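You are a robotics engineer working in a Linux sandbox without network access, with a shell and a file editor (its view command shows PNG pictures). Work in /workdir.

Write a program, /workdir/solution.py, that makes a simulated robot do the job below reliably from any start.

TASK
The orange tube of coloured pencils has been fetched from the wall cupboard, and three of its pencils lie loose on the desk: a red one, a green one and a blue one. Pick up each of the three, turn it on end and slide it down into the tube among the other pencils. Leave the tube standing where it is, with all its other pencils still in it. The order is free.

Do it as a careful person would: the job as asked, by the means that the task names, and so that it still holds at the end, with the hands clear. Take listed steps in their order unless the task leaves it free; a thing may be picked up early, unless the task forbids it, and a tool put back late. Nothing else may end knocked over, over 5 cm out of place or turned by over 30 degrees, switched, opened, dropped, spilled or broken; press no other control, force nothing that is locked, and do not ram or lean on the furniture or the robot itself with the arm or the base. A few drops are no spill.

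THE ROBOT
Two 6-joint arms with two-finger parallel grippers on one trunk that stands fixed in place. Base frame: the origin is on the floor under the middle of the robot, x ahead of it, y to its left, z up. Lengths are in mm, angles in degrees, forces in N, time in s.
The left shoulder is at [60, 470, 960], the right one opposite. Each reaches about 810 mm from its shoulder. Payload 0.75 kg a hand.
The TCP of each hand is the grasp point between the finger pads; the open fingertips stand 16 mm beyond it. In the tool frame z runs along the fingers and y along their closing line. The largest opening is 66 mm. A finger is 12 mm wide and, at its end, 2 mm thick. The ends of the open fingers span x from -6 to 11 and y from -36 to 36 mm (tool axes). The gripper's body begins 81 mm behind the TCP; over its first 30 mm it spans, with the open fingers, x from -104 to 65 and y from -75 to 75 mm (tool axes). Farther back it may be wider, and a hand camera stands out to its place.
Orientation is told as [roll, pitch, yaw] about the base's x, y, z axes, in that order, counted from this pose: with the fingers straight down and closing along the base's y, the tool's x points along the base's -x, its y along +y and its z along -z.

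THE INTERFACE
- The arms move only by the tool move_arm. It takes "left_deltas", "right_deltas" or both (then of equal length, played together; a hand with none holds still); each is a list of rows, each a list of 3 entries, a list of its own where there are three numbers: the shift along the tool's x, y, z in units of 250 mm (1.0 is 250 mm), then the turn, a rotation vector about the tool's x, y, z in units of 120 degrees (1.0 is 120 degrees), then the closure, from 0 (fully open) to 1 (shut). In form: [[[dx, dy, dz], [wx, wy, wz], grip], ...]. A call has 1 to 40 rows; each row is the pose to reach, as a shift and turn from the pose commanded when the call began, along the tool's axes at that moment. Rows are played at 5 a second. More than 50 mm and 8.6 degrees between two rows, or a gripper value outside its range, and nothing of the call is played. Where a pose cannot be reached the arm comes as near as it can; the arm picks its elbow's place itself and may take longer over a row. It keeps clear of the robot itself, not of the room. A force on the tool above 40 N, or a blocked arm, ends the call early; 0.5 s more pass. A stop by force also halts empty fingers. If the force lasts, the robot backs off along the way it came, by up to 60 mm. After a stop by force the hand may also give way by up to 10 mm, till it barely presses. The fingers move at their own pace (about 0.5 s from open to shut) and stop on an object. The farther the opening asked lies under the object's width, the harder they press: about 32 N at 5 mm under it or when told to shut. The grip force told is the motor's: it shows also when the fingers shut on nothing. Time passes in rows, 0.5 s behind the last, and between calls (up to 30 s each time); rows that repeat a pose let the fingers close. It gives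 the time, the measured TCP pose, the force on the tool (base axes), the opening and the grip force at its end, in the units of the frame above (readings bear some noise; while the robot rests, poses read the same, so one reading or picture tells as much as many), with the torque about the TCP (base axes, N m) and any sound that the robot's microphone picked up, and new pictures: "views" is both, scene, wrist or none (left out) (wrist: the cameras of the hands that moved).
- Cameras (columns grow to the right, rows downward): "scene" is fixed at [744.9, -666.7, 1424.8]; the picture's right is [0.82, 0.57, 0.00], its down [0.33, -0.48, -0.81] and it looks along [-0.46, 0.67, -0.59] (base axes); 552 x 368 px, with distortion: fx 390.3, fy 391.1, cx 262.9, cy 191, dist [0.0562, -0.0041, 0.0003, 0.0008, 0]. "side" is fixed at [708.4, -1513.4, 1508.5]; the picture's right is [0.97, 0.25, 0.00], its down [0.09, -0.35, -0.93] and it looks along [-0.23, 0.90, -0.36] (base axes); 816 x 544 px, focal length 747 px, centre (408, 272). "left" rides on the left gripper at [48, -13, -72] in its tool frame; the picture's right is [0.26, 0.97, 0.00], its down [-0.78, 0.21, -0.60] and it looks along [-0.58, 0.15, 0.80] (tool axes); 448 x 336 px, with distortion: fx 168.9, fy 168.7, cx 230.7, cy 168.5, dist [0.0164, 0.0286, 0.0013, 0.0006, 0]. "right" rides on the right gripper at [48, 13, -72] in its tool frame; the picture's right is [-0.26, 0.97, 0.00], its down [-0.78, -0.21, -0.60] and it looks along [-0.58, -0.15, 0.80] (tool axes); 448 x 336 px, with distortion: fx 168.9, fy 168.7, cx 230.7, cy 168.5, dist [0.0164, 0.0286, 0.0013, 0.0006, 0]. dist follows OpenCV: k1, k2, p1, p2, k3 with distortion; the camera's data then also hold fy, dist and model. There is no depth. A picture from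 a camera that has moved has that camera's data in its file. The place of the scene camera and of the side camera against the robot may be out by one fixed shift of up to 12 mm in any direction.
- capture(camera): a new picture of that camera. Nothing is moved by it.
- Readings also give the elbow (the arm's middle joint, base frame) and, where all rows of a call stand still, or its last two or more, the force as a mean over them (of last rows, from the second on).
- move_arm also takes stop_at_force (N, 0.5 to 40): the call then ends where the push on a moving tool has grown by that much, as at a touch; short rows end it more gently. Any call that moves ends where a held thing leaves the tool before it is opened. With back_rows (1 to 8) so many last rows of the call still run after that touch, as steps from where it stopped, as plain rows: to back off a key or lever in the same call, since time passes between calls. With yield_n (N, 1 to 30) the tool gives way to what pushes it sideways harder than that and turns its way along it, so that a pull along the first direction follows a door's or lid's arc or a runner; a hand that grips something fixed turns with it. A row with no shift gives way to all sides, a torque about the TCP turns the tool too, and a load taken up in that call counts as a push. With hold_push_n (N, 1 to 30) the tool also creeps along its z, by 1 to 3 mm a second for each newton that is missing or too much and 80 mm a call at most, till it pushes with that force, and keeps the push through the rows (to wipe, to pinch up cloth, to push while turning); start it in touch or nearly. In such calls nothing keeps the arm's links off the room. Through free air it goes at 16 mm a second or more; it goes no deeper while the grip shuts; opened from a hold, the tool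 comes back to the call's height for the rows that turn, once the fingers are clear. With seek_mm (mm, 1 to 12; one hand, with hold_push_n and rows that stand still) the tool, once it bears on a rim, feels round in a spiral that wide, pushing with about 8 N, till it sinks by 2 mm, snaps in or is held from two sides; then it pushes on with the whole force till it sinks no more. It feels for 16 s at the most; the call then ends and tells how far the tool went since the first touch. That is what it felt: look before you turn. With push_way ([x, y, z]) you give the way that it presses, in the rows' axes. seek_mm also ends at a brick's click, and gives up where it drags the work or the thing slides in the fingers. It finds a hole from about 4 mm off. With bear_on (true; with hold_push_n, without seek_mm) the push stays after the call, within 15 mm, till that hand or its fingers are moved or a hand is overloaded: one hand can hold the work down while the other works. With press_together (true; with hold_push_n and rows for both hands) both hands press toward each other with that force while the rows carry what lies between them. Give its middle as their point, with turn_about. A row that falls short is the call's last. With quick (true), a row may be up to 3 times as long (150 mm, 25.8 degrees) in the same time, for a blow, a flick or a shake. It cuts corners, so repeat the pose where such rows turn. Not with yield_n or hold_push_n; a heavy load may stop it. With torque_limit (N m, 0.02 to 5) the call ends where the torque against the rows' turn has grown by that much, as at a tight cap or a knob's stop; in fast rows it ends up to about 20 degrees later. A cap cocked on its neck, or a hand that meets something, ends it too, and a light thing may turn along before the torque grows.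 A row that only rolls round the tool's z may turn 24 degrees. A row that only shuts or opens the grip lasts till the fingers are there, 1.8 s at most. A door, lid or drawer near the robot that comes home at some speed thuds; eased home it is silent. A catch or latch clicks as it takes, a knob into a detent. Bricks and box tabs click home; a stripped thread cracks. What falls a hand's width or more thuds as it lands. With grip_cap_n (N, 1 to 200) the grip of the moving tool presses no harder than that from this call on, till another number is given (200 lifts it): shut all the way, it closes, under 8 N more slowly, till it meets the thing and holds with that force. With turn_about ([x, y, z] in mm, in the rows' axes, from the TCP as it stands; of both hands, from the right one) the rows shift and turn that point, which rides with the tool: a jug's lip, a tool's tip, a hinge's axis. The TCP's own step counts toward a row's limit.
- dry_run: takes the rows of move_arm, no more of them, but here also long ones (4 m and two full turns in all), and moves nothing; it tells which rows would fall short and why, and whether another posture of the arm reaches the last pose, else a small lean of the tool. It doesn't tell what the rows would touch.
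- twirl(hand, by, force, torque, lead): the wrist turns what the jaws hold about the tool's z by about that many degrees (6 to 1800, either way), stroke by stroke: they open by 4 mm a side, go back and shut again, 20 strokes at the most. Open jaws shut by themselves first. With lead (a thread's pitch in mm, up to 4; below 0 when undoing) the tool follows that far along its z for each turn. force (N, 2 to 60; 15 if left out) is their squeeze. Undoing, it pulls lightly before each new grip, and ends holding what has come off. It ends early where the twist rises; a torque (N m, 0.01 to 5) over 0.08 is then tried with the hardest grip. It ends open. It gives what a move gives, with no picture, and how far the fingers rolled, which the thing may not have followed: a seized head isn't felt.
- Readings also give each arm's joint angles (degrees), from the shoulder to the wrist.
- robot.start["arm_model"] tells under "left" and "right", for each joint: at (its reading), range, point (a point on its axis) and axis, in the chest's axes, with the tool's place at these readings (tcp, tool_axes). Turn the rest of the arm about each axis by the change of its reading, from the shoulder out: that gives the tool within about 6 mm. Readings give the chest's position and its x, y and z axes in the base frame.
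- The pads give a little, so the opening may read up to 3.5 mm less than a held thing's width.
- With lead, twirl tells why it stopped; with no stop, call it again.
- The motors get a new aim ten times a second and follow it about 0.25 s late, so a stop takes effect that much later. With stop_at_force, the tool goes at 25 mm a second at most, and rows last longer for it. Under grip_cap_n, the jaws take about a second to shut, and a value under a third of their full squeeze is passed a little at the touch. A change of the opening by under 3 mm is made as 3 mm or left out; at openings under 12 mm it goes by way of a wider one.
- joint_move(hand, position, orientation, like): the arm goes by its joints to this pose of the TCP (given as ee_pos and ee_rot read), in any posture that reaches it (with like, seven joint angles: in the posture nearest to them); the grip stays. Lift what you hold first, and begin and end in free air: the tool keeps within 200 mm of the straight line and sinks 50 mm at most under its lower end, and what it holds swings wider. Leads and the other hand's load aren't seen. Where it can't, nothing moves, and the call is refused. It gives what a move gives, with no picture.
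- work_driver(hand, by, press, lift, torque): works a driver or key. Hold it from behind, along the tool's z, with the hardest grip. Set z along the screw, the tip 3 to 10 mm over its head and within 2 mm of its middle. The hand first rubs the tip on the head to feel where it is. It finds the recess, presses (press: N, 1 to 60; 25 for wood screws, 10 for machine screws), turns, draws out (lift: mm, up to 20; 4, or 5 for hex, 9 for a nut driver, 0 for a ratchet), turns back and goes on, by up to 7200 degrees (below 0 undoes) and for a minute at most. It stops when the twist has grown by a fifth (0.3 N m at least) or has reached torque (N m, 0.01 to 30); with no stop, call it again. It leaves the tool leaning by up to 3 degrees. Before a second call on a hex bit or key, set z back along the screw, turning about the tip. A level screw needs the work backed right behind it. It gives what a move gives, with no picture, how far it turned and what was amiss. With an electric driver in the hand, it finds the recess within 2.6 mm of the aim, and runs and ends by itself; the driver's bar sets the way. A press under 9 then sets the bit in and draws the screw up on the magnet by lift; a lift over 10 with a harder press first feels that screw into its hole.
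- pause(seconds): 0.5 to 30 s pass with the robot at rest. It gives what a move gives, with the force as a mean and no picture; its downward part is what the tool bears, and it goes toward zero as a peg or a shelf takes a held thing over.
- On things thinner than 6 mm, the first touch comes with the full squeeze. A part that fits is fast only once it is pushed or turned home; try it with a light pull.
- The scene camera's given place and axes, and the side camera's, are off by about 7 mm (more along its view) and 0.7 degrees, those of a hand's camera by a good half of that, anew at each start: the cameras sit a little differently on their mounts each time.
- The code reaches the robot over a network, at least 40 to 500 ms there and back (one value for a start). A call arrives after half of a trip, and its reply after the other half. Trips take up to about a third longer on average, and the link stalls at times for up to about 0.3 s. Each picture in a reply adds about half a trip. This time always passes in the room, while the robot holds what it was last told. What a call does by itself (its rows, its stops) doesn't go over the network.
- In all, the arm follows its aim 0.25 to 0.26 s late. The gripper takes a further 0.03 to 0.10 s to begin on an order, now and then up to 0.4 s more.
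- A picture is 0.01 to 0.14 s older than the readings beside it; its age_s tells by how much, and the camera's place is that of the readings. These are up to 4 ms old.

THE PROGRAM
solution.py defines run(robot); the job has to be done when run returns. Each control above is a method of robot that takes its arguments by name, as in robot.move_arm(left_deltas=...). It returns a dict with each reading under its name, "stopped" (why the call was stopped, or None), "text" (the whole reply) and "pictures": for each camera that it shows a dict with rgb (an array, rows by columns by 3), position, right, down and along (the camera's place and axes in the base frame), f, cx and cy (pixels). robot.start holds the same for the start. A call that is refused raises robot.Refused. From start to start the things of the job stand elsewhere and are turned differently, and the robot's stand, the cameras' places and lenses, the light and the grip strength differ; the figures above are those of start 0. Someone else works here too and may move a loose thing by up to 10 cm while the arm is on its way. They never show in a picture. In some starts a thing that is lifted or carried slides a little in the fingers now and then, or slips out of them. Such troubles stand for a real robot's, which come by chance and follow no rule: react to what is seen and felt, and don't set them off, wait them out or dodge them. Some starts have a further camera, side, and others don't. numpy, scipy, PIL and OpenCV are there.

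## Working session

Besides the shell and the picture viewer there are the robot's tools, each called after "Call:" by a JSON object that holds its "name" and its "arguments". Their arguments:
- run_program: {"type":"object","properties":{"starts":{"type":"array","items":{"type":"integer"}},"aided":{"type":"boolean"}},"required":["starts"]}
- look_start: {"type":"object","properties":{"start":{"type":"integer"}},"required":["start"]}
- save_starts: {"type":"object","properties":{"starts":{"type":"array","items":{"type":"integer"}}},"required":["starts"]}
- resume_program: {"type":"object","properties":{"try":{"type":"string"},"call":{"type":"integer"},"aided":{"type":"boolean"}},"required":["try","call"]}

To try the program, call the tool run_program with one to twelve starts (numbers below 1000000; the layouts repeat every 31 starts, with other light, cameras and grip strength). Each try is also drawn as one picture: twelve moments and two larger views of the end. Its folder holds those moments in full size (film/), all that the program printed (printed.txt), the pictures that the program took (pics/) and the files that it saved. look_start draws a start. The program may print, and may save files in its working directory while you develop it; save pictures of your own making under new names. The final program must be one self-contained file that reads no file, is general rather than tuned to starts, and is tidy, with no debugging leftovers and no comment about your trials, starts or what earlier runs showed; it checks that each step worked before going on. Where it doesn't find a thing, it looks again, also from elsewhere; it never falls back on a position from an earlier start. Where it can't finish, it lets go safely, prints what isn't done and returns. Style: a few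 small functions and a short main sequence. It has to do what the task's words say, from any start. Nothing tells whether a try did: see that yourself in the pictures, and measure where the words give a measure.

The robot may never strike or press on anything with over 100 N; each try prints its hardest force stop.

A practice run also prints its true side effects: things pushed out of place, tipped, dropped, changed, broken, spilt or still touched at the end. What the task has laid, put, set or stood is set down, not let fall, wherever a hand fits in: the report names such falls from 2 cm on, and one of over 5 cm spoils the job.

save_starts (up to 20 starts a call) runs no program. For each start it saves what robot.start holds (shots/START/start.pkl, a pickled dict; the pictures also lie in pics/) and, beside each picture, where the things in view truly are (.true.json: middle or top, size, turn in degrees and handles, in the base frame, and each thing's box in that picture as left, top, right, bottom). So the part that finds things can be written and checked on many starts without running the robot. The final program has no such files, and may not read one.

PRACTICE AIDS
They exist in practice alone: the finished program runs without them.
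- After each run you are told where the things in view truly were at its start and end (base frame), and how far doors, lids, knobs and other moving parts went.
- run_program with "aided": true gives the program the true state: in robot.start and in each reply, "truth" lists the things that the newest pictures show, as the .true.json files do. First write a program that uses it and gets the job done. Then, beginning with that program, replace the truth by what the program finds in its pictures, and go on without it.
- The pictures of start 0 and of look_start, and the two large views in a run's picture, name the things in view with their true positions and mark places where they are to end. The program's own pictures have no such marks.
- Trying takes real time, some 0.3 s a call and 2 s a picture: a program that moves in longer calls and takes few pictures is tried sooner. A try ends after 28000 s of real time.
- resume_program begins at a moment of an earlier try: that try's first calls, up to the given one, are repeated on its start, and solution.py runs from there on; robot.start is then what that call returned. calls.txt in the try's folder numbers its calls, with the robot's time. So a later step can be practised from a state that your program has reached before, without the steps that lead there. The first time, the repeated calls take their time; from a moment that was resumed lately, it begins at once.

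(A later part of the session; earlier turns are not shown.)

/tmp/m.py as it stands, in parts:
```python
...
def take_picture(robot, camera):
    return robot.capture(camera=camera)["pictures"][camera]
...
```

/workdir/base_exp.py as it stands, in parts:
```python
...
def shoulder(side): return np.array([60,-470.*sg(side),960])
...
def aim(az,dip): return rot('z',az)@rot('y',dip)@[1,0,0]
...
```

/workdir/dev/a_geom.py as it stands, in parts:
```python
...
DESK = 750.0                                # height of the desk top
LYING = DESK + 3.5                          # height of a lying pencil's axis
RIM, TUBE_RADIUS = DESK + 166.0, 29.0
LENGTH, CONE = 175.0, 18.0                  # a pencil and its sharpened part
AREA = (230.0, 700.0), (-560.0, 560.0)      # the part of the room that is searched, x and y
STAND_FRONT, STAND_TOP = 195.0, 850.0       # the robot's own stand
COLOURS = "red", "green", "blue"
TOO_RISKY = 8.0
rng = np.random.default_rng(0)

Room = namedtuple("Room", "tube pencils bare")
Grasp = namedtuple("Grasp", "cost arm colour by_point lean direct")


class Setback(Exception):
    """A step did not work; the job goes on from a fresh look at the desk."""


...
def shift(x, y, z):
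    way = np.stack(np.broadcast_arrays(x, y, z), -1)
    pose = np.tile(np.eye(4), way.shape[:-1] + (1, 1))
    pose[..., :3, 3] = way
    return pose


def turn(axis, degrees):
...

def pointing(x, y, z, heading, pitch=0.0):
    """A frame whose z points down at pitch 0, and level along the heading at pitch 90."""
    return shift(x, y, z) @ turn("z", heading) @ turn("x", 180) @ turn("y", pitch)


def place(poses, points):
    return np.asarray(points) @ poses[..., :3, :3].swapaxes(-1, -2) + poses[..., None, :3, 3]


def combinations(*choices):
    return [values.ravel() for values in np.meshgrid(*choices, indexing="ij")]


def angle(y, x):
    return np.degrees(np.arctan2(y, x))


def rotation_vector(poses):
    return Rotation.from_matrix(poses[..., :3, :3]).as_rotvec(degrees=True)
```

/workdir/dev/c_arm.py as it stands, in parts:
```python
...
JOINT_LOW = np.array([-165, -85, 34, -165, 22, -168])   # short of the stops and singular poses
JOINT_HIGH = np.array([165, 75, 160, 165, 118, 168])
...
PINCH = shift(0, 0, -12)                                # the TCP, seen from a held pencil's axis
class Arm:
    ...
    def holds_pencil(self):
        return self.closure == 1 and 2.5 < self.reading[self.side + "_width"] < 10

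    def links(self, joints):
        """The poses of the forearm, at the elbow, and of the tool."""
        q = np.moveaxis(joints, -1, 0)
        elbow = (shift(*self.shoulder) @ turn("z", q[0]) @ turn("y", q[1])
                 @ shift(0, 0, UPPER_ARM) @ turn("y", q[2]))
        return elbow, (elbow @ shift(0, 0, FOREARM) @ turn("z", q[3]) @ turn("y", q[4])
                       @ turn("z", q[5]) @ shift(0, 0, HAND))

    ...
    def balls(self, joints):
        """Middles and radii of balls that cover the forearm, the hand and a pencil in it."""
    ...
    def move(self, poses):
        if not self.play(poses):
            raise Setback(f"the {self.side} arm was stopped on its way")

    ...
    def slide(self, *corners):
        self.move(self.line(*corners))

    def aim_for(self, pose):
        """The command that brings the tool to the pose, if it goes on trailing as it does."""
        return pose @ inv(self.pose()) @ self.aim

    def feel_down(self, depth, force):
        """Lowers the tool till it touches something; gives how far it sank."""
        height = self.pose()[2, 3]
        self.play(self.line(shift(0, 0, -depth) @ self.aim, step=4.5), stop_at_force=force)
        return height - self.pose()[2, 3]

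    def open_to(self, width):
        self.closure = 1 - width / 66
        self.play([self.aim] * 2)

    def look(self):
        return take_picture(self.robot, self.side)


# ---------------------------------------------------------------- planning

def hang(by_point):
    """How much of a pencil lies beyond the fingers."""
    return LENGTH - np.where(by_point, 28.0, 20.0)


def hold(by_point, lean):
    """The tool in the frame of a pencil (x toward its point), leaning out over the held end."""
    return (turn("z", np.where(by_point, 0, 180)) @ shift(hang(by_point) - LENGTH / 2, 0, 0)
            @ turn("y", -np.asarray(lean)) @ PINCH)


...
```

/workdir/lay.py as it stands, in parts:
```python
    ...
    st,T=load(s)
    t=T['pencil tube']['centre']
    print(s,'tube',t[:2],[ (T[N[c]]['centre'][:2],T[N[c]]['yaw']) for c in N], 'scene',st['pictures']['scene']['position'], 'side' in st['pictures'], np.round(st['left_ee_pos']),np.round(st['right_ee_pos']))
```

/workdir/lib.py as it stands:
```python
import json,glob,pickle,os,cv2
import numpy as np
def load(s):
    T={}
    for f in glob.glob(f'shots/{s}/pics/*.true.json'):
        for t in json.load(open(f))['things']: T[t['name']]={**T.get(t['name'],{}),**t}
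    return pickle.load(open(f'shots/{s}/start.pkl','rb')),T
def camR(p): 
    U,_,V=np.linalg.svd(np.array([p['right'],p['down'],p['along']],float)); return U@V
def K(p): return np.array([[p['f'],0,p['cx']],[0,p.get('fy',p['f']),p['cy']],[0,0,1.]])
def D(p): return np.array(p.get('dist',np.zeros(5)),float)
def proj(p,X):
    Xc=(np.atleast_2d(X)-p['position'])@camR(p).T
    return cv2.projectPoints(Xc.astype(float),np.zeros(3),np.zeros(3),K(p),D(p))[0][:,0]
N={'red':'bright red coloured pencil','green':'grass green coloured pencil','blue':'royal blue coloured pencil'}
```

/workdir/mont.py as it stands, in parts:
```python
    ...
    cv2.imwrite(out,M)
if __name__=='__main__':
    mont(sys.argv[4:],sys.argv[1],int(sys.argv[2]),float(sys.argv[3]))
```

```bash
cd /workdir && python - <<'E'
s=open('dev/c_arm.py').read()
i=s.index('# ---------------------------------------------------------------- planning')
open('dev/c_arm.py','w').write(s[:i].replace("return take_picture(self.robot, self.side)","return Picture(self.robot, self.side)"))
s=open('dev/a_geom.py').read()
s=s.replace('''Room = namedtuple("Room", "tube pencils bare")
''','').replace('''class Setback''','''class Room:
    """What has been seen of the desk."""
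    tube = None     # x and y of the tube
    pencils = {}    # the pose of each lying pencil by colour, x toward its point
    bare = None     # a map over AREA of how far each place lies inside the bare desk


class Setback''')
open('dev/a_geom.py','w').write(s)
E
cat > dev/b_see.py <<'E'
# ---------------------------------------------------------------- seeing

FINGERS = [[(0, 128), (184, 114), (186, 142), (88, 336), (0, 336)],     # open, in the left picture
           [(278, 140), (448, 225), (448, 336), (318, 336), (276, 165)]]
CELL = 5.0


class Picture:
    """A picture that is read at points of the room. Its layers are logarithms of the colours, so
    their differences hardly depend on the light. What is hidden reads as NaN."""

    def __init__(self, robot, camera):
        self.data = data = robot.capture(camera=camera)["pictures"][camera]
        self.position = np.array(data["position"], float)
        self.axes = Rotation.from_matrix([data["right"], data["down"], data["along"]]).as_matrix()
        hidden = np.zeros(data["rgb"].shape[:2], np.uint8)
        if camera != "scene":
            cv2.fillPoly(hidden, np.array(FINGERS, np.int32), 1)
        if camera == "right":
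            hidden = ndimage.shift(hidden[:, ::-1], (0, 14), order=0, mode="nearest")
        tones = np.where(hidden[..., None], np.nan, np.log(data["rgb"] + 10.0))
        self.red, self.green, self.blue = np.moveaxis(tones, -1, 0)

    def pixels(self, points):
        x, y, depth = np.moveaxis((points - self.position) @ self.axes.T, -1, 0)
        x, y = x / np.maximum(depth, 1), y / np.maximum(depth, 1)
        k1, k2 = self.data.get("dist", (0, 0))[:2]
        stretch = self.data["f"] * np.polyval([k2, k1, 1], np.minimum(x * x + y * y, 3))
        return np.array([self.data["cy"] + y * stretch, self.data["cx"] + x * stretch])

    def read(self, layer, points):
        return ndimage.map_coordinates(layer, self.pixels(points), order=1, cval=np.nan)


def desk_points(cell, height):
    return np.stack(np.broadcast_arrays(np.arange(*AREA[0], cell)[:, None],
                                        np.arange(*AREA[1], cell), height), -1)


def map_bare_desk(pictures):
    points = desk_points(CELL, DESK)
    wood = np.any([(p.read(p.red - p.green, points) > 0.15) & (p.read(p.red - p.blue, points) > 0.4)
                   for p in pictures], 0)
    wood = ndimage.median_filter(wood, 9)
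    return CELL * (ndimage.distance_transform_edt(wood) - ndimage.distance_transform_edt(~wood))


def on_desk(room, points):
    cells = (points[..., :2] - [AREA[0][0], AREA[1][0]]) / CELL
    return ndimage.map_coordinates(room.bare, np.moveaxis(cells, -1, 0), order=1, mode="nearest")


E
cat > dev/d_plan.py <<'E'
# ---------------------------------------------------------------- planning

RELEASE = RIM + 30.0        # height of the pinch at which the fingers just clear the other pencils
LIFT = 200.0


def hang(by_point):
    """How much of a pencil lies beyond the fingers."""
    return LENGTH - np.where(by_point, 28.0, 20.0)


def hold(by_point, lean):
    """The tool in the frame of a pencil (x toward its point), leaning out over the held end."""
    return (turn("z", np.where(by_point, 0, 180)) @ shift(hang(by_point) - LENGTH / 2, 0, 0)
            @ turn("y", -np.asarray(lean)) @ PINCH)


def beyond(*distances):
    return norm(np.maximum(distances, 0), axis=0)


def risk(arm, joints, room, floor=-np.inf, mind_tube=True, other_poses=None):
    """Grows as a posture nears the tube, the other arm, the stand or the given floor, and as it
    hangs low over anything but bare desk. Infinite beyond the joints' range."""
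    middles, radii = arm.balls(joints)
    x, z = middles[..., 0], middles[..., 2]
    gap = np.minimum(z - floor, beyond(x - STAND_FRONT, z - STAND_TOP))
    if mind_tube and room.tube is not None:
        beside = norm(middles[..., :2] - room.tube, axis=-1) - TUBE_RADIUS
        gap = np.minimum(gap, beyond(beside, z - RIM - 25))
    for pose in [arm.other.aim] if other_poses is None else other_poses:
        others, other_radii = arm.other.balls(arm.other.joints(pose))
        apart = (cdist(middles.reshape(-1, 3), others) - other_radii).min(1)
        gap = np.minimum(gap, apart.reshape(z.shape) - 20)
    doubt = np.maximum(x + radii - 580, 0) / 40
    if room.bare is not None:
        doubt += (np.clip((radii + 40 - on_desk(room, middles)) / 80, 0, 1)
                  * np.clip((DESK + 200 - z + radii) / 70, 0, 2.5))
    total = np.exp((40 - (gap - radii).min(-1)) / 10) + doubt.max(-1)
    return np.where(((joints >= JOINT_LOW) & (joints <= JOINT_HIGH)).all(-1), total, np.inf)


def travel(arm, goal, room):
    """Moves by the joints to a pose, on the safest short curve, high over the desk."""
    start, end = arm.joints(arm.aim), arm.joints(goal)

    def curves(bulges, count):
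        t = np.linspace(0, 1, count)[:, None]
        return start + t * (end - start) + np.sin(np.pi * t * [1, 2]) @ bulges

    bulge = np.zeros((2, 6))
    for spread in 1.0, 0.5, 0.25:
        size = np.linspace(0, spread, 60)[:, None, None] * np.outer([1, 0.4], [20, 20, 20, 40, 25, 40])
        bulges = bulge + size * rng.normal(size=size.shape)
        paths = curves(bulges, 20)
        risks = np.minimum(risk(arm, paths[:, 1:-1], room, RIM), 1000)
        best = np.argmin(risks.mean(1) + norm(np.diff(paths, axis=1), axis=-1).sum(1) / 60)
        bulge = bulges[best]
    if risks[best].max() > max(2 * TOO_RISKY, 2 * risks[best, 0]):
        raise Setback(f"no clear way for the {arm.side} arm")
    path = curves(bulge, 500)
    poses = arm.links(path)[1]
    steps = inv(poses[:-1]) @ poses[1:]
    rows = np.cumsum(np.max([norm(steps[:, :3, 3], axis=1) / 42, norm(rotation_vector(steps), axis=1) / 7.5,
                             np.abs(np.diff(path, axis=0)).max(1) / 14], 0))
    marks = np.linspace(0, rows[-1], int(rows[-1]) + 2)[1:]
    arm.move(poses[1:][np.searchsorted(rows, marks)])


def desk_cost(arm, poses, room):
    """The risk of going down to these tool poses on the desk and up again."""
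    column = shift(0, 0, np.array([0, LIFT]))[:, None] @ poses
    return risk(arm, arm.joints(column), room, other_poses=[]).max(0)


def poses_over_tube(arm, by_point, lean, room):
    """Tool poses that hold the pencil upright over the tube, from high to low, for each heading,
    and what each heading costs. A hand that keeps to its own side leaves room for the other."""
    headings = np.arange(0, 360, 6)
    heights = np.linspace(RIM + hang(by_point) + 100, RELEASE, 3)[:, None]
    poses = pointing(*room.tube, heights, headings, 90 - lean) @ PINCH
    joints = arm.joints(poses)
    stretch = np.maximum(55 - joints[..., 2], 0) / 20 + np.maximum(35 - joints[..., 4], 0) / 20
    away = headings - angle(*(arm.other.shoulder[:2] - room.tube)[::-1])
    costs = (risk(arm, joints, room, mind_tube=False, other_poses=[]) + stretch).max(0)
    return poses.swapaxes(0, 1), costs + 0.5 * (1 - np.cos(np.radians(away)))


def choose_grasp(arms, room):
    """The safest way to take one of the lying pencils. Held by its point it ends point up, like
    the others. An arm that cannot reach the tube lays the pencil down for the other one."""
    grasps = []
    for arm in arms:
        for by_point, lean in zip(*combinations([True, False], [0, 10, 20, 30, 38])):
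            at_tube = poses_over_tube(arm, by_point, lean, room)[1].min()
            extra = min(at_tube, 4) + 2 * (not by_point) + ((lean - 18) / 40) ** 2
            for colour, pencil in room.pencils.items():
                at_desk = desk_cost(arm, [pencil @ hold(by_point, lean)], room)[0]
                if at_desk < TOO_RISKY:
                    grasps.append(Grasp(at_desk + extra + 0.1 * rng.random(), arm, colour,
                                        by_point, lean, at_tube < 4))
    if not grasps:
        raise Setback("no pencil is in sight and within reach")
    return min(grasps, key=lambda grasp: grasp.cost)


def choose_viewpoints(arm, holder_poses, room):
    """Two tool poses that show the tube's mouth from different sides, clear of the fingers."""
    heading, dip, distance, roll = combinations(np.arange(0, 360, 8), [20, 32], [210, 270], [-90, 90])
    poses = (pointing(*room.tube, RIM + 45, heading, 90 - dip) @ shift(0, 0, -distance)
             @ turn("z", roll) @ turn("y", 10) @ shift(-48, 13 * arm.sign, 72))
    joints = arm.joints(poses)
    costs = risk(arm, joints, room, RIM - 10, other_poses=holder_poses) + dip / 60 + distance / 200
    crossing = np.sin(np.radians(heading[:, None] - heading)) ** 2
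    pairs = (costs[:, None] + costs + cdist(joints, joints) / 150 + 1 / (crossing + 0.01)
             + cdist(joints, [arm.joints(arm.aim)]) / 300)
    if pairs.min() > 3 * TOO_RISKY:
        raise Setback("no view of the tube from the side")
    return list(poses[list(np.unravel_index(pairs.argmin(), pairs.shape))])


def choose_spot(arm, room):
    """A tool pose that lays the held pencil on bare desk, if possible in the other arm's reach."""
    x, y, heading = combinations(np.arange(300, 560, 20), np.arange(-400, 401, 25), np.arange(0, 360, 30))
    spots = pointing(x, y, LYING, heading)
    axis = np.linspace([-LENGTH / 2, 0, 0], [LENGTH / 2, 0, 0], 7)
    points = place(spots, axis)
    taken = np.vstack([room.tube] + [place(pencil, axis)[:, :2] for pencil in room.pencils.values()])
    space = np.minimum(on_desk(room, points), norm(points[..., None, :2] - taken, axis=-1).min(-1) - 25).min(1)
    spots, space = spots[space > 20], space[space > 20]
    poses = spots @ hold(arm.grasp.by_point, arm.grasp.lean)
    costs = desk_cost(arm, poses, room)
    if not np.any(costs < TOO_RISKY):
        raise Setback("no free place on the desk")
    for_other = np.min([desk_cost(arm.other, spots @ hold(True, lean), room)
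                        + np.maximum(60 - arm.other.joints(shift(0, 0, LIFT) @ spots @ hold(True, 0))[:, 2], 0) / 15
                        for lean in (0, 20)], 0)
    swing = norm(arm.joints(poses) - arm.joints(arm.aim), axis=1) / 300
    return poses[np.argmin(costs + np.minimum(for_other, 5) + swing + np.maximum(60 - space, 0) / 20)]


E
cat > dev/e_steps.py <<'E'
# ---------------------------------------------------------------- steps

LOOKOUTS = [(300, 300, 1160, 27, 12), (330, 170, 1130, -10, 12), (420, 330, 1100, 10, -5)]


def survey(arms, room, wanted):
    """Finds the tube and the wanted pencils, from further places while any is missing."""
    free = [arm for arm in arms if not arm.grasp]
    pictures = []
    for x, y, z, roll, pitch in LOOKOUTS:
        for arm in free:
            travel(arm, shift(x, y * arm.sign, z) @ turn("x", -roll * arm.sign)
                   @ turn("y", 180 - pitch) @ turn("z", 15 * arm.sign), room)
        pictures += [Picture(arms[0].robot, "scene")] + [arm.look() for arm in free]
        tube = find_tube(pictures)
        if tube is None:
            continue
        room.tube, room.bare = tube, map_bare_desk(pictures)
        found = {colour: find_pencil(pictures, colour, room) for colour in wanted}
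        room.pencils = {colour: pose for colour, pose in found.items() if pose is not None}
        if len(room.pencils) == len(wanted):
            return
    if tube is None:
        raise Setback("the tube is not to be seen")


def sight(grasp, room):
    """Looks for the pencil under the hand; gives the tool pose that takes it."""
    pencil = find_pencil([grasp.arm.look()], grasp.colour, room, room.pencils[grasp.colour])
    if pencil is None:
        raise Setback(f"the {grasp.colour} pencil is not where it was")
    room.pencils[grasp.colour] = pencil
    pose = pencil @ hold(grasp.by_point, grasp.lean)
    if risk(grasp.arm, grasp.arm.joints(pose), room) > TOO_RISKY:
        raise Setback(f"the {grasp.colour} pencil cannot be taken as planned")
    return pose


def touch_desk(arm, pose):
    """Lowers the tool from just above the pose until the fingertips meet the desk."""
    for _ in range(3):
        arm.feel_down(arm.pose()[2, 3] - pose[2, 3] + 20, 6)
        if arm.pose()[2, 3] < pose[2, 3] + 15:
            return
    raise Setback("something is in the way above the desk")


def pick_up(grasp, room):
    arm = grasp.arm
    travel(arm, shift(0, 0, LIFT + 20) @ room.pencils[grasp.colour] @ hold(grasp.by_point, 0), room)
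    pose = sight(grasp, room)
    arm.slide(shift(0, 0, LIFT - 30) @ pose, shift(0, 0, 35) @ pose)
    for _ in range(3):
        before, pose = pose, sight(grasp, room)
        if norm(pose[:3, 3] - before[:3, 3]) < 20:
            break
        arm.slide(shift(0, 0, 70) @ before, shift(0, 0, 70) @ pose, shift(0, 0, 35) @ pose)
    arm.closure = 0.5
    arm.slide(arm.aim_for(shift(0, 0, 20) @ pose))
    touch_desk(arm, pose)
    arm.open_to(0)
    if not arm.holds_pencil():
        raise Setback(f"the fingers missed the {grasp.colour} pencil")
    arm.grasp = grasp
    arm.slide(shift(0, 0, LIFT) @ pose)


def lay_down(arm, room):
    pose = choose_spot(arm, room)
    travel(arm, shift(0, 0, LIFT) @ pose, room)
    arm.slide(shift(0, 0, 30) @ pose)
    touch_desk(arm, pose)
    arm.open_to(25)
    arm.grasp = None
    arm.slide(shift(0, 0, LIFT) @ pose)


def line_up(arm, viewpoints, spot, room):
    """Sets the pencil upright over a spot of the tube's mouth; gives its end's height over the rim."""
    for _ in range(5):
        pictures = [arm.other.look()]
        viewpoints.reverse()
        travel(arm.other, viewpoints[0], room)
        end, up = measure_held(pictures + [arm.other.look()], arm, room)
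        miss = np.append(spot, 32) - end
        if norm(miss[:2]) < 5 and abs(miss[2]) < 15 and norm(up[:2]) < 0.06:
            return end[2]
        pose = arm.pose()
        pivot = shift(*(pose @ inv(PINCH))[:3, 3] - up * hang(arm.grasp.by_point))
        upright = pivot @ turn("x", angle(up[1], up[2])) @ turn("y", -angle(up[0], up[2])) @ inv(pivot)
        goal = arm.aim_for(shift(*miss) @ upright @ pose)
        arm.slide(shift(0, 0, 40) @ goal, goal)
    raise Setback("the pencil does not settle over the tube")


def insert(arm, room):
    grasp = arm.grasp
    poses, costs = poses_over_tube(arm, grasp.by_point, grasp.lean, room)
    poses = poses[np.argmin(costs + norm(arm.joints(poses[:, 0]) - arm.joints(arm.aim), axis=1) / 400)]
    viewpoints = choose_viewpoints(arm.other, poses, room)
    travel(arm, poses[0], room)
    arm.slide(shift(0, 0, -45) @ poses[0])
    travel(arm.other, viewpoints[0], room)
    for attempt in range(5):
        spot = 7 * min(attempt, 1) * turn("z", 137 * attempt)[:2, 0]
        height = line_up(arm, viewpoints, spot, room)
        depth = RIM + height + hang(grasp.by_point) - RELEASE
        over = arm.aim
        sunk = arm.feel_down(depth, 5)
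        if not arm.holds_pencil():
            raise Setback(f"the {grasp.colour} pencil slipped out")
        if sunk > depth - 15:
            break
        arm.other.look()
        arm.slide(shift(0, 0, 40) @ over, over)
    else:
        raise Setback(f"the {grasp.colour} pencil does not go in")
    arm.other.look()
    arm.open_to(20)
    arm.grasp = None
    arm.slide(shift(0, 0, 130) @ arm.aim)
    arm.other.look()


def run(robot):
    arms = Arm(robot, "left"), Arm(robot, "right")
    arms[0].other, arms[1].other = arms[::-1]
    room, loose = Room(), list(COLOURS)
    for _ in range(9):
        try:
            for arm in arms:
                if not arm.holds_pencil():
                    arm.grasp, arm.closure = None, 0.0
                if arm.aim[2, 3] < DESK + LIFT:
                    arm.slide(shift(0, 0, DESK + LIFT + 15 - arm.aim[2, 3]) @ arm.aim)
            grasp = arms[0].grasp or arms[1].grasp
            survey(arms, room, [c for c in loose if not grasp or c != grasp.colour])
            if not loose:
                break
            if not grasp:
                grasp = choose_grasp(arms, room)
                pick_up(grasp, room)
            if grasp.direct:
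                insert(grasp.arm, room)
                loose.remove(grasp.colour)
            else:
                lay_down(grasp.arm, room)
        except Setback as setback:
            print(setback)
    print("not done:", loose)
E
cat > dev/shim_truth.py <<'E'

NAMES={'red':'bright red coloured pencil','green':'grass green coloured pencil','blue':'royal blue coloured pencil','tube':'pencil tube'}
TRUE={}
def find_tube(pictures):
    return np.array(TRUE['tube']['centre'][:2],float)
def find_pencil(pictures,colour,room,near=None):
    t=TRUE.get(colour)
    if not t or t['tilt']<70 or abs(t['centre'][2]-753)>10: return None
    prev=room.pencils.get(colour); prev=np.array([0,-1.]) if prev is None else prev[:2,0]
    yaw=t['yaw'] if turn('z',t['yaw'])[:2,0]@prev>0 else t['yaw']+180
    return pointing(*t['centre'][:2],LYING,yaw)
def measure_held(pictures,arm,room):
    t=TRUE[arm.grasp.colour]
    return np.r_[np.subtract(t['centre'],TRUE['tube']['centre'])[:2],t['foot_top_z'][0]-RIM],np.array([0,0,1.])
E
cat > dev/shim_log.py <<'E'

import pickle, time, traceback
np.set_printoptions(precision=1,suppress=True,linewidth=200)
NAMES={'red':'bright red coloured pencil','green':'grass green coloured pencil','blue':'royal blue coloured pencil','tube':'pencil tube'}
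TRUE=globals().get('TRUE',{}); LOG=[]; NOTES=[]; TEXT=[]
def note(*a): TEXT.append(' '.join(str(x) for x in a))
def _truth(o):
    for t in o.get('truth',[]):
        for k,n in NAMES.items():
            if t['name']==n: TRUE[k]=t
class Spy:
    def __init__(s,r): s.r=r; s.start=r.start; s.Refused=r.Refused; LOG.append(('start',{},r.start)); _truth(r.start)
    def __getattr__(s,n):
        def f(**k):
            o=getattr(s.r,n)(**k); LOG.append((n,k,o)); _truth(o)
            if n=='move_arm':
                h='left' if 'left_deltas' in k else 'right'
                note(len(LOG)-1,'t',o['time_s'],h[0],len(k[h+'_deltas']),'rows',k.get('stop_at_force',''),o[h+'_ee_pos'],o[h+'_ee_rot'],'F',o[h+'_ft_force'],'w',o[h+'_width'],(o['stopped'] or '')[:90],'REACH' if 'out of reach' in o['text'] else '')
            else: note(len(LOG)-1,n,k)
            return o
        return f
def _brief(v):
    if isinstance(v,np.ndarray) and v.shape==(4,4): return f'<{v[:3,3]} hd {angle(v[1,0],v[0,0]):.0f}>'
    if isinstance(v,Grasp): return f'G({v.cost:.1f} {v.arm.side} {v.colour} pt={v.by_point} lean={v.lean} direct={v.direct})'
    if isinstance(v,(tuple,list)): return '('+' '.join(_brief(x) for x in v)+')'
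    if isinstance(v,np.ndarray) and v.size>12: return 'arr'
    if isinstance(v,np.ndarray): return np.array2string(v,precision=3 if abs(v).max()<=1.01 else 1)
    return str(v)
def _wrap(name):
    f=globals()[name]
    def g(*a,**k):
        t=time.process_time()
        try: v=f(*a,**k)
        except Setback as e: note('   ',name,'SETBACK',e); raise
        key=a[1] if name=='find_pencil' else a[1].grasp.colour if name=='measure_held' else 'tube' if name=='find_tube' else None
        tr=TRUE.get(key)
        extra=(a[1].pose(),a[1].grasp.colour,a[1].grasp.by_point,a[1].grasp.lean,a[2].tube) if name=='measure_held' else (a[1],a[2].tube,a[3] if len(a)>3 else None) if name=='find_pencil' else None
        if key: NOTES.append((name,[p.index for p in a[0]],extra,v,{k:dict(x) for k,x in TRUE.items()}))
        note('   ',name,key or '',_brief(v),f'cpu {time.process_time()-t:.2f}',*(['TRUE',tr['centre'],tr['yaw'],tr['tilt'],tr['foot_top_z']] if tr else []))
        return v
    globals()[name]=g
for _n in ('find_tube','find_pencil','measure_held','choose_grasp','choose_spot','choose_viewpoints','survey','pick_up','insert','lay_down','line_up'):
    if _n in globals(): _wrap(_n)
_init=Picture.__init__
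def _pinit(s,*a,**k): _init(s,*a,**k); s.index=len(LOG)-1
Picture.__init__=_pinit
_play=Arm.play
def _pl(s,poses,**k):
    ok=_play(s,poses,**k); d=inv(poses[-1])@s.pose()
    TEXT[-1]+=f' err {s.pose()[:3,3]-poses[-1][:3,3]} {norm(rotation_vector(d)):.1f}deg q {s.joints(s.pose()).round().astype(int)}'+(' FLIP' if s.reading[s.side+'_joint angles'][5]<0 else '')
    return ok
Arm.play=_pl
_run=run
def run(robot):
    try: _run(Spy(robot))
    except Exception: note(traceback.format_exc()); raise
    finally:
        pickle.dump(LOG,open('log.pkl','wb')); pickle.dump(NOTES,open('notes.pkl','wb')); open('trace.txt','w').write('\n'.join(TEXT)+'\n')
E
cat > dev/fake.py <<'E'
"""kinematic dry run of the planner with true places"""
import sys,os,importlib.util,time; sys.path.insert(0,'/workdir')
import numpy as np
from lib import load,N
from scipy.spatial.transform import Rotation as Rot
src=''.join(open(f'/workdir/dev/{f}.py').read() for f in 'a_geom b_see c_arm d_plan e_steps shim_truth shim_log'.split())
def trial(s,verbose=False,change=None):
    M={}; exec(src,M)
    st,T=load(s)
    class F:
        Refused=Exception
        def __init__(f):
            f.start=st; f.state=dict(st); f.t=0; f.held={}
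            f.pose={h:M['Arm'](f,h).pose() for h in ('left','right')}
            f.pen={c:M['pointing'](*T[N[c]]['centre'][:2],753.5,-90) for c in N}
            f.tube=dict(T['pencil tube']); f.npic=0
            if change: change(f,M)
        def truth(f):
            o=[f.tube]
            for c,P in f.pen.items():
                o.append(dict(name=N[c],centre=list(P[:3,3].round()),yaw=M['angle'](P[1,0],P[0,0]).round(),tilt=np.degrees(np.arccos(min(1,abs(P[2,0])))).round(),foot_top_z=[(P[2,3]-87.5*abs(P[2,0])).round()]))
            return o
        def capture(f,camera):
            f.npic+=1
            return dict(pictures={camera:st['pictures']['scene']},truth=f.truth())
        def move_arm(f,**k):
            h='left' if 'left_deltas' in k else 'right'; rows=k[h+'_deltas']; P0=f.pose[h]; last=P0
            assert 1<=len(rows)<=40
            for d,w,g in rows:
                X=np.eye(4); X[:3,3]=np.array(d)*250; X[:3,:3]=Rot.from_rotvec(np.array(w)*120,degrees=True).as_matrix(); P=P0@X
                dd=np.linalg.inv(last)@P; assert np.linalg.norm(dd[:3,3])<50 and np.linalg.norm(M['rotation_vector'](dd))<8.6,(dd,); last=P
            f.pose[h]=P; f.t+=len(rows)/5+.6
            if h in f.held: f.pen[f.held[h][0]]=P@f.held[h][1]
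            if g==1 and h not in f.held:
                c=min(f.pen,key=lambda c:np.linalg.norm(f.pen[c][:3,3]-P[:3,3]+P[:3,0]*60)); 
                f.held[h]=(c,np.linalg.inv(M['shift'](0,0,20)@P)@f.pen[c])
            if g<1 and h in f.held:
                c=f.held.pop(h)[0]
                if f.pen[c][2,3]<760: f.pen[c][2,3]=753.5
            f.state.update({h+'_ee_pos':list(P[:3,3].round(1)),h+'_ee_rot':list(Rot.from_matrix(P[:3,:3]@np.diag([-1,1,-1.])).as_euler('xyz',degrees=True).round(2)),h+'_width':6 if h in f.held else 66*(1-g),'stopped':None,'text':'','time_s':round(f.t,1),'truth':[]})
            return dict(f.state)
    f=F(); os.chdir('/tmp'); t=time.time()
    fp=M['find_pencil']
    M['find_pencil']=lambda p,c,room,near=None: f.pen[c] if fp(p,c,room,near) is not None else None
    try: M['run'](f)
    finally: os.chdir('/workdir')
    print(s,'sim',round(f.t),'pics',f.npic,'cpu',round(time.time()-t,1),*[l.split('G(')[1].split(')')[0].replace(' direct=True','').replace('pt=True ','')+' |' for l in M['TEXT'] if 'choose_grasp' in l and 'G(' in l])
    if verbose: print('\n'.join(l.replace('np.float64','') for l in M['TEXT']))
    return M
if __name__=='__main__':
    for s in sys.argv[1:]:
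        if s!='v': trial(int(s),'v' in sys.argv)
E
python dev/fake.py 1 v | cut -c1-220 | head -70
```

```text
not done: []
1 sim 148 pics 36 cpu 1.5 0.6 right green lean=10 | 1.0 right blue lean=0 | 2.2 left red pt=False lean=10 |
1 t 2.0 l 7 rows  [(300.0), (300.0), (1160.0)] [(-24.14), (-17.24), (-8.4)] F [-1.0, 0.4, 0.4] w 66.0   err [-0.  0.  0.] 0.0deg q [-22 -14  89 -20  83 -12]
2 t 3.6 r 5 rows  [(300.0), (-300.0), (1160.0)] [(24.14), (-17.24), (8.4)] F [-0.3, -0.7, 0.3] w 66.0   err [0. 0. 0.] 0.0deg q [ 22 -14  89  20  83  12]
3 capture {'camera': 'scene'}
4 capture {'camera': 'left'}
5 capture {'camera': 'right'}
    find_tube tube [382.  25.] cpu 0.00 TRUE [382.0, 25.0, 833.0] 104.0 0 [750.0, 916.0]
    find_pencil red <[385.  215.  753.5] hd -90> cpu 0.00 TRUE [(385.0), (215.0), (754.0)] -90.0 90.0 [(754.0)]
    find_pencil green <[ 435.  -154.   753.5] hd -90> cpu 0.00 TRUE [(435.0), (-154.0), (754.0)] -90.0 90.0 [(754.0)]
    find_pencil blue <[ 355.  -285.   753.5] hd -90> cpu 0.00 TRUE [(355.0), (-285.0), (754.0)] -90.0 90.0 [(754.0)]
    survey  None cpu 0.12
    choose_grasp  G(0.6 right green pt=True lean=10 direct=True) cpu 0.06
6 t 6.6 r 12 rows  [(435.0), (-213.5), (985.5)] [(-0.0), (-0.0), (90.0)] F [-0.3, -0.7, 0.3] w 66.0   err [-0. -0. -0.] 0.0deg q [ 34  31  66   0  83 -56]
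7 capture {'camera': 'right'}
    find_pencil green <[ 435.  -154.   753.5] hd -90> cpu 0.00 TRUE [(435.0), (-154.0), (754.0)] -90.0 90.0 [(754.0)]
8 t 8.6 r 7 rows  [(435.0), (-215.6), (800.3)] [(0.0), (-10.0), (90.0)] F [-0.3, -0.7, 0.3] w 66.0   err [-0. -0. -0.] 0.0deg q [ 30  42  88  12  46 -68]
9 capture {'camera': 'right'}
    find_pencil green <[ 435.  -154.   753.5] hd -90> cpu 0.00 TRUE [(435.0), (-154.0), (754.0)] -90.0 90.0 [(754.0)]
10 t 9.4 r 1 rows  [(435.0), (-215.6), (785.3)] [(0.0), (-10.0), (90.0)] F [-0.3, -0.7, 0.3] w 33.0   err [-0. -0. -0.] 0.0deg q [ 30  44  88  12  44 -68]
11 t 11.8 r 9 rows 6 [(435.0), (-215.6), (745.4)] [(0.0), (-10.0), (90.0)] F [-0.3, -0.7, 0.3] w 33.0   err [ 0. -0.  0.] 0.0deg q [ 30  49  88  14  39 -70]
12 t 12.8 r 2 rows  [(435.0), (-215.6), (745.4)] [(0.0), (-10.0), (90.0)] F [-0.3, -0.7, 0.3] w 6   err [ 0. -0.  0.] 0.0deg q [ 30  49  88  14  39 -70]
13 t 15.0 r 8 rows  [(435.0), (-215.6), (965.3)] [(0.0), (-10.0), (90.0)] F [-0.3, -0.7, 0.3] w 6   err [ 0. -0. -0.] 0.0deg q [ 30  28  75   9  72 -62]
    pick_up  None cpu 0.07
    choose_viewpoints  (<[ 412.6  143.9 1019.3] hd 173> <[ 207.2   -9.8 1038.5] hd 99>) cpu 0.01
14 t 20.8 r 26 rows  [(384.5), (13.4), (1165.1)] [(-0.0), (80.0), (-78.0)] F [-0.3, -0.7, 0.3] w 6   err [ 0. -0.  0.] 0.0deg q [39 33 60 80 63 92]
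15 t 21.8 r 2 rows  [(384.5), (13.4), (1120.1)] [(0.0), (80.0), (-78.0)] F [-0.3, -0.7, 0.3] w 6   err [ 0. -0.  0.] 0.0deg q [39 34 67 84 62 83]
16 t 23.6 l 6 rows  [(412.6), (143.9), (1019.3)] [(-58.39), (5.28), (-6.5)] F [-1.0, 0.4, 0.4] w 66.0   err [-0. -0.  0.] 0.0deg q [-23  26  86 -64  68   7]
17 capture {'camera': 'left'}
18 t 29.6 l 27 rows  [(207.2), (-9.8), (1038.5)] [(70.28), (3.4), (-80.59)] F [-1.0, 0.4, 0.4] w 66.0   err [ 0. -0.  0.] 0.0deg q [-94  47  56  67  99 -13]
19 capture {'camera': 'left'}
    measure_held green ([ 0.  0. 55.] [0. 0. 1.]) cpu 0.00 TRUE [(382.0), (25.0), (1059.0)] -81.0 0.0 [(971.0)]
20 t 30.8 r 3 rows  [(384.5), (13.4), (1097.1)] [(0.0), (80.0), (-78.0)] F [-0.3, -0.7, 0.3] w 6   err [ 0. -0.  0.] 0.0deg q [39 35 70 86 62 78]
21 capture {'camera': 'left'}
22 t 35.4 l 20 rows  [(412.6), (143.9), (1019.3)] [(-58.39), (5.28), (-6.5)] F [-1.0, 0.4, 0.4] w 66.0   err [-0. -0.  0.] 0.0deg q [-23  26  86 -64  68   7]
23 capture {'camera': 'left'}
    measure_held green ([ 0.  0. 32.] [0. 0. 1.]) cpu 0.00 TRUE [(382.0), (25.0), (1036.0)] -83.0 0.0 [(948.0)]
    line_up  32.0 cpu 0.11
24 t 42.8 r 34 rows 5 [(384.5), (13.4), (948.1)] [(0.0), (80.0), (-78.0)] F [-0.3, -0.7, 0.3] w 6   err [ 0. -0.  0.] 0.0deg q [39 48 79 98 63 53]
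25 capture {'camera': 'left'}
26 t 43.8 r 2 rows  [(384.5), (13.4), (948.1)] [(0.0), (80.0), (-78.0)] F [-0.3, -0.7, 0.3] w 19.999999999999996   err [ 0. -0.  0.] 0.0deg q [39 48 79 98 63 53]
27 t 45.4 r 5 rows  [(384.5), (13.4), (1078.1)] [(0.0), (80.0), (-78.0)] F [-0.3, -0.7, 0.3] w 19.999999999999996   err [ 0. -0.  0.] 0.0deg q [39 37 72 88 62 75]
28 capture {'camera': 'left'}
    insert  None cpu 0.24
29 t 47.2 l 6 rows  [(300.0), (300.0), (1160.0)] [(-24.14), (-17.24), (-8.4)] F [-1.0, 0.4, 0.4] w 66.0   err [-0.  0.  0.] 0.0deg q [-22 -14  89 -20  83 -12]
30 t 51.0 r 16 rows  [(300.0), (-300.0), (1160.0)] [(24.14), (-17.24), (8.4)] F [-0.3, -0.7, 0.3] w 66.0   err [0. 0. 0.] 0.0deg q [ 22 -14  89  20  83  12]
31 capture {'camera': 'scene'}
32 capture {'camera': 'left'}
33 capture {'camera': 'right'}
    find_tube tube [382.  25.] cpu 0.00 TRUE [382.0, 25.0, 833.0] 104.0 0 [750.0, 916.0]
    find_pencil red <[385.  215.  753.5] hd -90> cpu 0.00 TRUE [(385.0), (215.0), (754.0)] -90.0 90.0 [(754.0)]
    find_pencil blue <[ 355.  -285.   753.5] hd -90> cpu 0.00 TRUE [(355.0), (-285.0), (754.0)] -90.0 90.0 [(754.0)]
    survey  None cpu 0.11
    choose_grasp  G(1.0 right blue pt=True lean=0 direct=True) cpu 0.05
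34 t 54.0 r 12 rows  [(355.0), (-344.5), (985.5)] [(-0.0), (0.0), (90.0)] F [-0.3, -0.7, 0.3] w 66.0   err [-0.  0.  0.] 0.0deg q [ 23   6  99   0  75 -67]
35 capture {'camera': 'right'}
    find_pencil blue <[ 355.  -285.   753.5] hd -90> cpu 0.00 TRUE [(355.0), (-285.0), (754.0)] -90.0 90.0 [(754.0)]
36 t 56.0 r 7 rows  [(355.0), (-344.5), (800.5)] [(0.0), (0.0), (90.0)] F [-0.3, -0.7, 0.3] w 66.0   err [0. 0. 0.] 0.0deg q [ 23  26 116   0  38 -67]
37 capture {'camera': 'right'}
    find_pencil blue <[ 355.  -285.   753.5] hd -90> cpu 0.00 TRUE [(355.0), (-285.0), (754.0)] -90.0 90.0 [(754.0)]
38 t 56.8 r 1 rows  [(355.0), (-344.5), (785.5)] [(0.0), (0.0), (90.0)] F [-0.3, -0.7, 0.3] w 33.0   err [-0.  0.  0.] 0.0deg q [ 23  28 116   0  36 -67]
39 t 59.2 r 9 rows 6 [(355.0), (-344.5), (745.5)] [(0.0), (0.0), (90.0)] F [-0.3, -0.7, 0.3] w 33.0   err [-0.  0.  0.] 0.0deg q [ 23  36 116   0  28 -67]
40 t 60.2 r 2 rows  [(355.0), (-344.5), (745.5)] [(0.0), (0.0), (90.0)] F [-0.3, -0.7, 0.3] w 6   err [-0.  0.  0.] 0.0deg q [ 23  36 116   0  28 -67]
41 t 62.4 r 8 rows  [(355.0), (-344.5), (965.5)] [(0.0), (0.0), (90.0)] F [-0.3, -0.7, 0.3] w 6   err [0. 0. 0.] 0.0deg q [ 23   7 102   0  71 -67]
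    pick_up  None cpu 0.06
    choose_viewpoints  (<[ 412.6  143.9 1019.3] hd 173> <[ 259.9    7.1 1017.9] hd 91>) cpu 0.01
42 t 68.6 r 28 rows  [(385.7), (13.6), (1163.0)] [(72.0), (90.0), (0.0)] F [-0.3, -0.7, 0.3] w 6   err [-0.  0. -0.] 0.0deg q [37 38 59 93 71 82]
43 t 69.6 r 2 rows  [(385.7), (13.6), (1118.0)] [(72.0), (90.0), (0.0)] F [-0.3, -0.7, 0.3] w 6   err [-0.  0.  0.] 0.0deg q [37 40 65 95 71 74]
44 t 71.4 l 6 rows  [(412.6), (143.9), (1019.3)] [(-58.39), (5.28), (-6.5)] F [-1.0, 0.4, 0.4] w 66.0   err [-0. -0.  0.] 0.0deg q [-23  26  86 -64  68   7]
45 capture {'camera': 'left'}<string>:199: UserWarning: Gimbal lock detected. Setting third angle to zero since it is not possible to uniquely determine all angles.
```

```bash
cd /workdir && python -W ignore dev/fake.py $(seq 0 30) | grep -v "not done: \[\]" | cut -c1-260
```

```text
0 sim 185 pics 36 cpu 1.8 0.6 right green lean=10 | 0.7 left red lean=10 | 1.4 right blue lean=0 |
1 sim 148 pics 36 cpu 1.6 0.6 right green lean=10 | 1.0 right blue lean=0 | 2.2 left red pt=False lean=10 |
2 sim 151 pics 36 cpu 1.7 1.3 right green lean=30 | 2.1 right blue lean=30 | 4.3 left red pt=False lean=20 |
no clear way for the left arm
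no clear way for the left arm
no clear way for the left arm
no clear way for the left arm
no clear way for the left arm
not done: ['blue']
3 sim 171 pics 47 cpu 2.5 2.5 left red pt=False lean=30 | 4.7 right green lean=10 direct=False | 3.1 left green pt=False lean=20 | 5.6 right blue lean=0 direct=False | 3.3 left blue pt=False lean=20 | 3.3 left blue pt=False lean=20 | 3.2 left blue pt=False lea
no clear way for the left arm
no clear way for the left arm
no clear way for the left arm
no clear way for the left arm
no clear way for the left arm
not done: ['blue']
4 sim 169 pics 47 cpu 2.6 3.0 left red pt=False lean=38 | 4.4 right green lean=20 direct=False | 1.4 left green lean=0 | 5.0 right blue lean=0 direct=False | 3.4 left blue pt=False lean=30 | 3.4 left blue pt=False lean=30 | 3.4 left blue pt=False lean=30 | 3.3
5 sim 158 pics 36 cpu 1.4 2.4 right green lean=0 | 3.0 right blue lean=0 | 3.9 left red pt=False lean=10 |
6 sim 146 pics 36 cpu 1.4 0.3 right green lean=20 | 1.1 right blue lean=10 | 1.4 left red lean=0 |
7 sim 147 pics 36 cpu 1.6 1.0 right green lean=20 | 1.1 right blue lean=20 | 4.5 left red lean=10 |
no clear way for the left arm
no clear way for the left arm
no clear way for the left arm
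no clear way for the left arm
no clear way for the left arm
not done: ['red', 'green']
8 sim 140 pics 41 cpu 2.2 4.5 right blue lean=20 direct=False | 4.0 left blue pt=False lean=20 | 4.0 left blue pt=False lean=20 | 4.0 left blue pt=False lean=20 | 4.6 right green lean=20 direct=False | 4.1 right green lean=10 direct=False | 3.1 left green pt=F
9 sim 184 pics 36 cpu 1.5 0.5 left red lean=10 | 0.9 right green lean=10 | 1.1 right blue lean=10 |
10 sim 147 pics 36 cpu 1.1 0.7 right green lean=10 | 1.0 right blue lean=0 | 2.1 left red pt=False lean=20 |
11 sim 150 pics 36 cpu 1.5 2.0 right green lean=30 | 2.5 right blue lean=10 | 3.9 left red pt=False lean=20 |
12 sim 147 pics 36 cpu 1.5 0.5 right green lean=10 | 1.4 right blue lean=0 | 3.5 left red pt=False lean=10 |
13 sim 145 pics 36 cpu 1.4 0.5 right green lean=20 | 1.6 right blue lean=10 | 2.9 left red lean=0 |
14 sim 145 pics 36 cpu 1.1 0.5 left red lean=0 | 0.8 right green lean=10 | 1.2 right blue lean=0 |
15 sim 146 pics 36 cpu 1.5 0.2 right green lean=10 | 2.1 left red lean=0 | 2.1 right blue lean=0 |
16 sim 154 pics 36 cpu 1.1 0.7 right green lean=10 | 0.9 left red lean=0 | 1.3 right blue lean=0 |
17 sim 145 pics 36 cpu 1.1 0.4 right green lean=20 | 0.9 left red lean=0 | 1.4 right blue lean=0 |
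18 sim 148 pics 36 cpu 1.3 1.6 right blue lean=10 | 1.9 right green lean=20 | 4.9 left red pt=False lean=30 |
no clear way for the left arm
no clear way for the left arm
no clear way for the left arm
no clear way for the left arm
no clear way for the left arm
not done: ['blue']
19 sim 171 pics 47 cpu 2.5 2.3 left red pt=False lean=20 | 4.4 right green lean=20 direct=False | 1.8 left green lean=0 | 5.0 right blue lean=0 direct=False | 3.2 left blue pt=False lean=10 | 3.2 left blue pt=False lean=10 | 3.2 left blue pt=False lean=10 | 3.
20 sim 146 pics 36 cpu 1.3 0.7 right green lean=10 | 0.9 right blue lean=0 | 2.1 left red pt=False lean=20 |
21 sim 146 pics 36 cpu 1.6 0.4 left red lean=0 | 0.7 right green lean=20 | 1.0 right blue lean=0 |
22 sim 147 pics 36 cpu 1.6 0.6 left red lean=0 | 0.6 right green lean=20 | 1.0 right blue lean=0 |
23 sim 147 pics 36 cpu 1.6 0.8 left red lean=0 | 1.3 right green lean=30 | 1.6 right blue lean=20 |
24 sim 144 pics 36 cpu 1.5 0.2 left red lean=10 | 1.1 right green lean=0 | 1.4 right blue lean=0 |
25 sim 156 pics 36 cpu 1.5 0.4 left red lean=10 | 1.1 right green lean=10 | 1.2 right blue lean=0 |
26 sim 144 pics 36 cpu 1.2 0.4 right green lean=20 | 1.3 right blue lean=0 | 2.6 left red pt=False lean=20 |
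27 sim 144 pics 36 cpu 1.2 0.9 left red lean=10 | 1.4 right green lean=30 | 1.3 right blue lean=30 |
not done: ['green']
28 sim 297 pics 57 cpu 3.4 4.4 right blue lean=20 direct=False | 4.2 left blue pt=False lean=0 | 4.6 left red pt=False lean=30 | 4.7 right green lean=10 direct=False | 4.1 right green lean=10 direct=False | 4.0 right green lean=20 direct=False | 4.1 right gree
29 sim 147 pics 36 cpu 1.5 0.6 right green lean=10 | 0.7 left red lean=0 | 1.1 right blue lean=0 |
no clear way for the right arm
no clear way for the right arm
no clear way for the right arm
no clear way for the right arm
not done: ['blue']
30 sim 180 pics 49 cpu 2.6 3.7 left red pt=False lean=38 | 4.3 right green lean=20 direct=False | 1.5 left green lean=0 | 4.9 right blue lean=0 direct=False | 4.7 right blue lean=10 direct=False | 4.2 right blue lean=10 direct=False | 4.2 right blue lean=10 di
```

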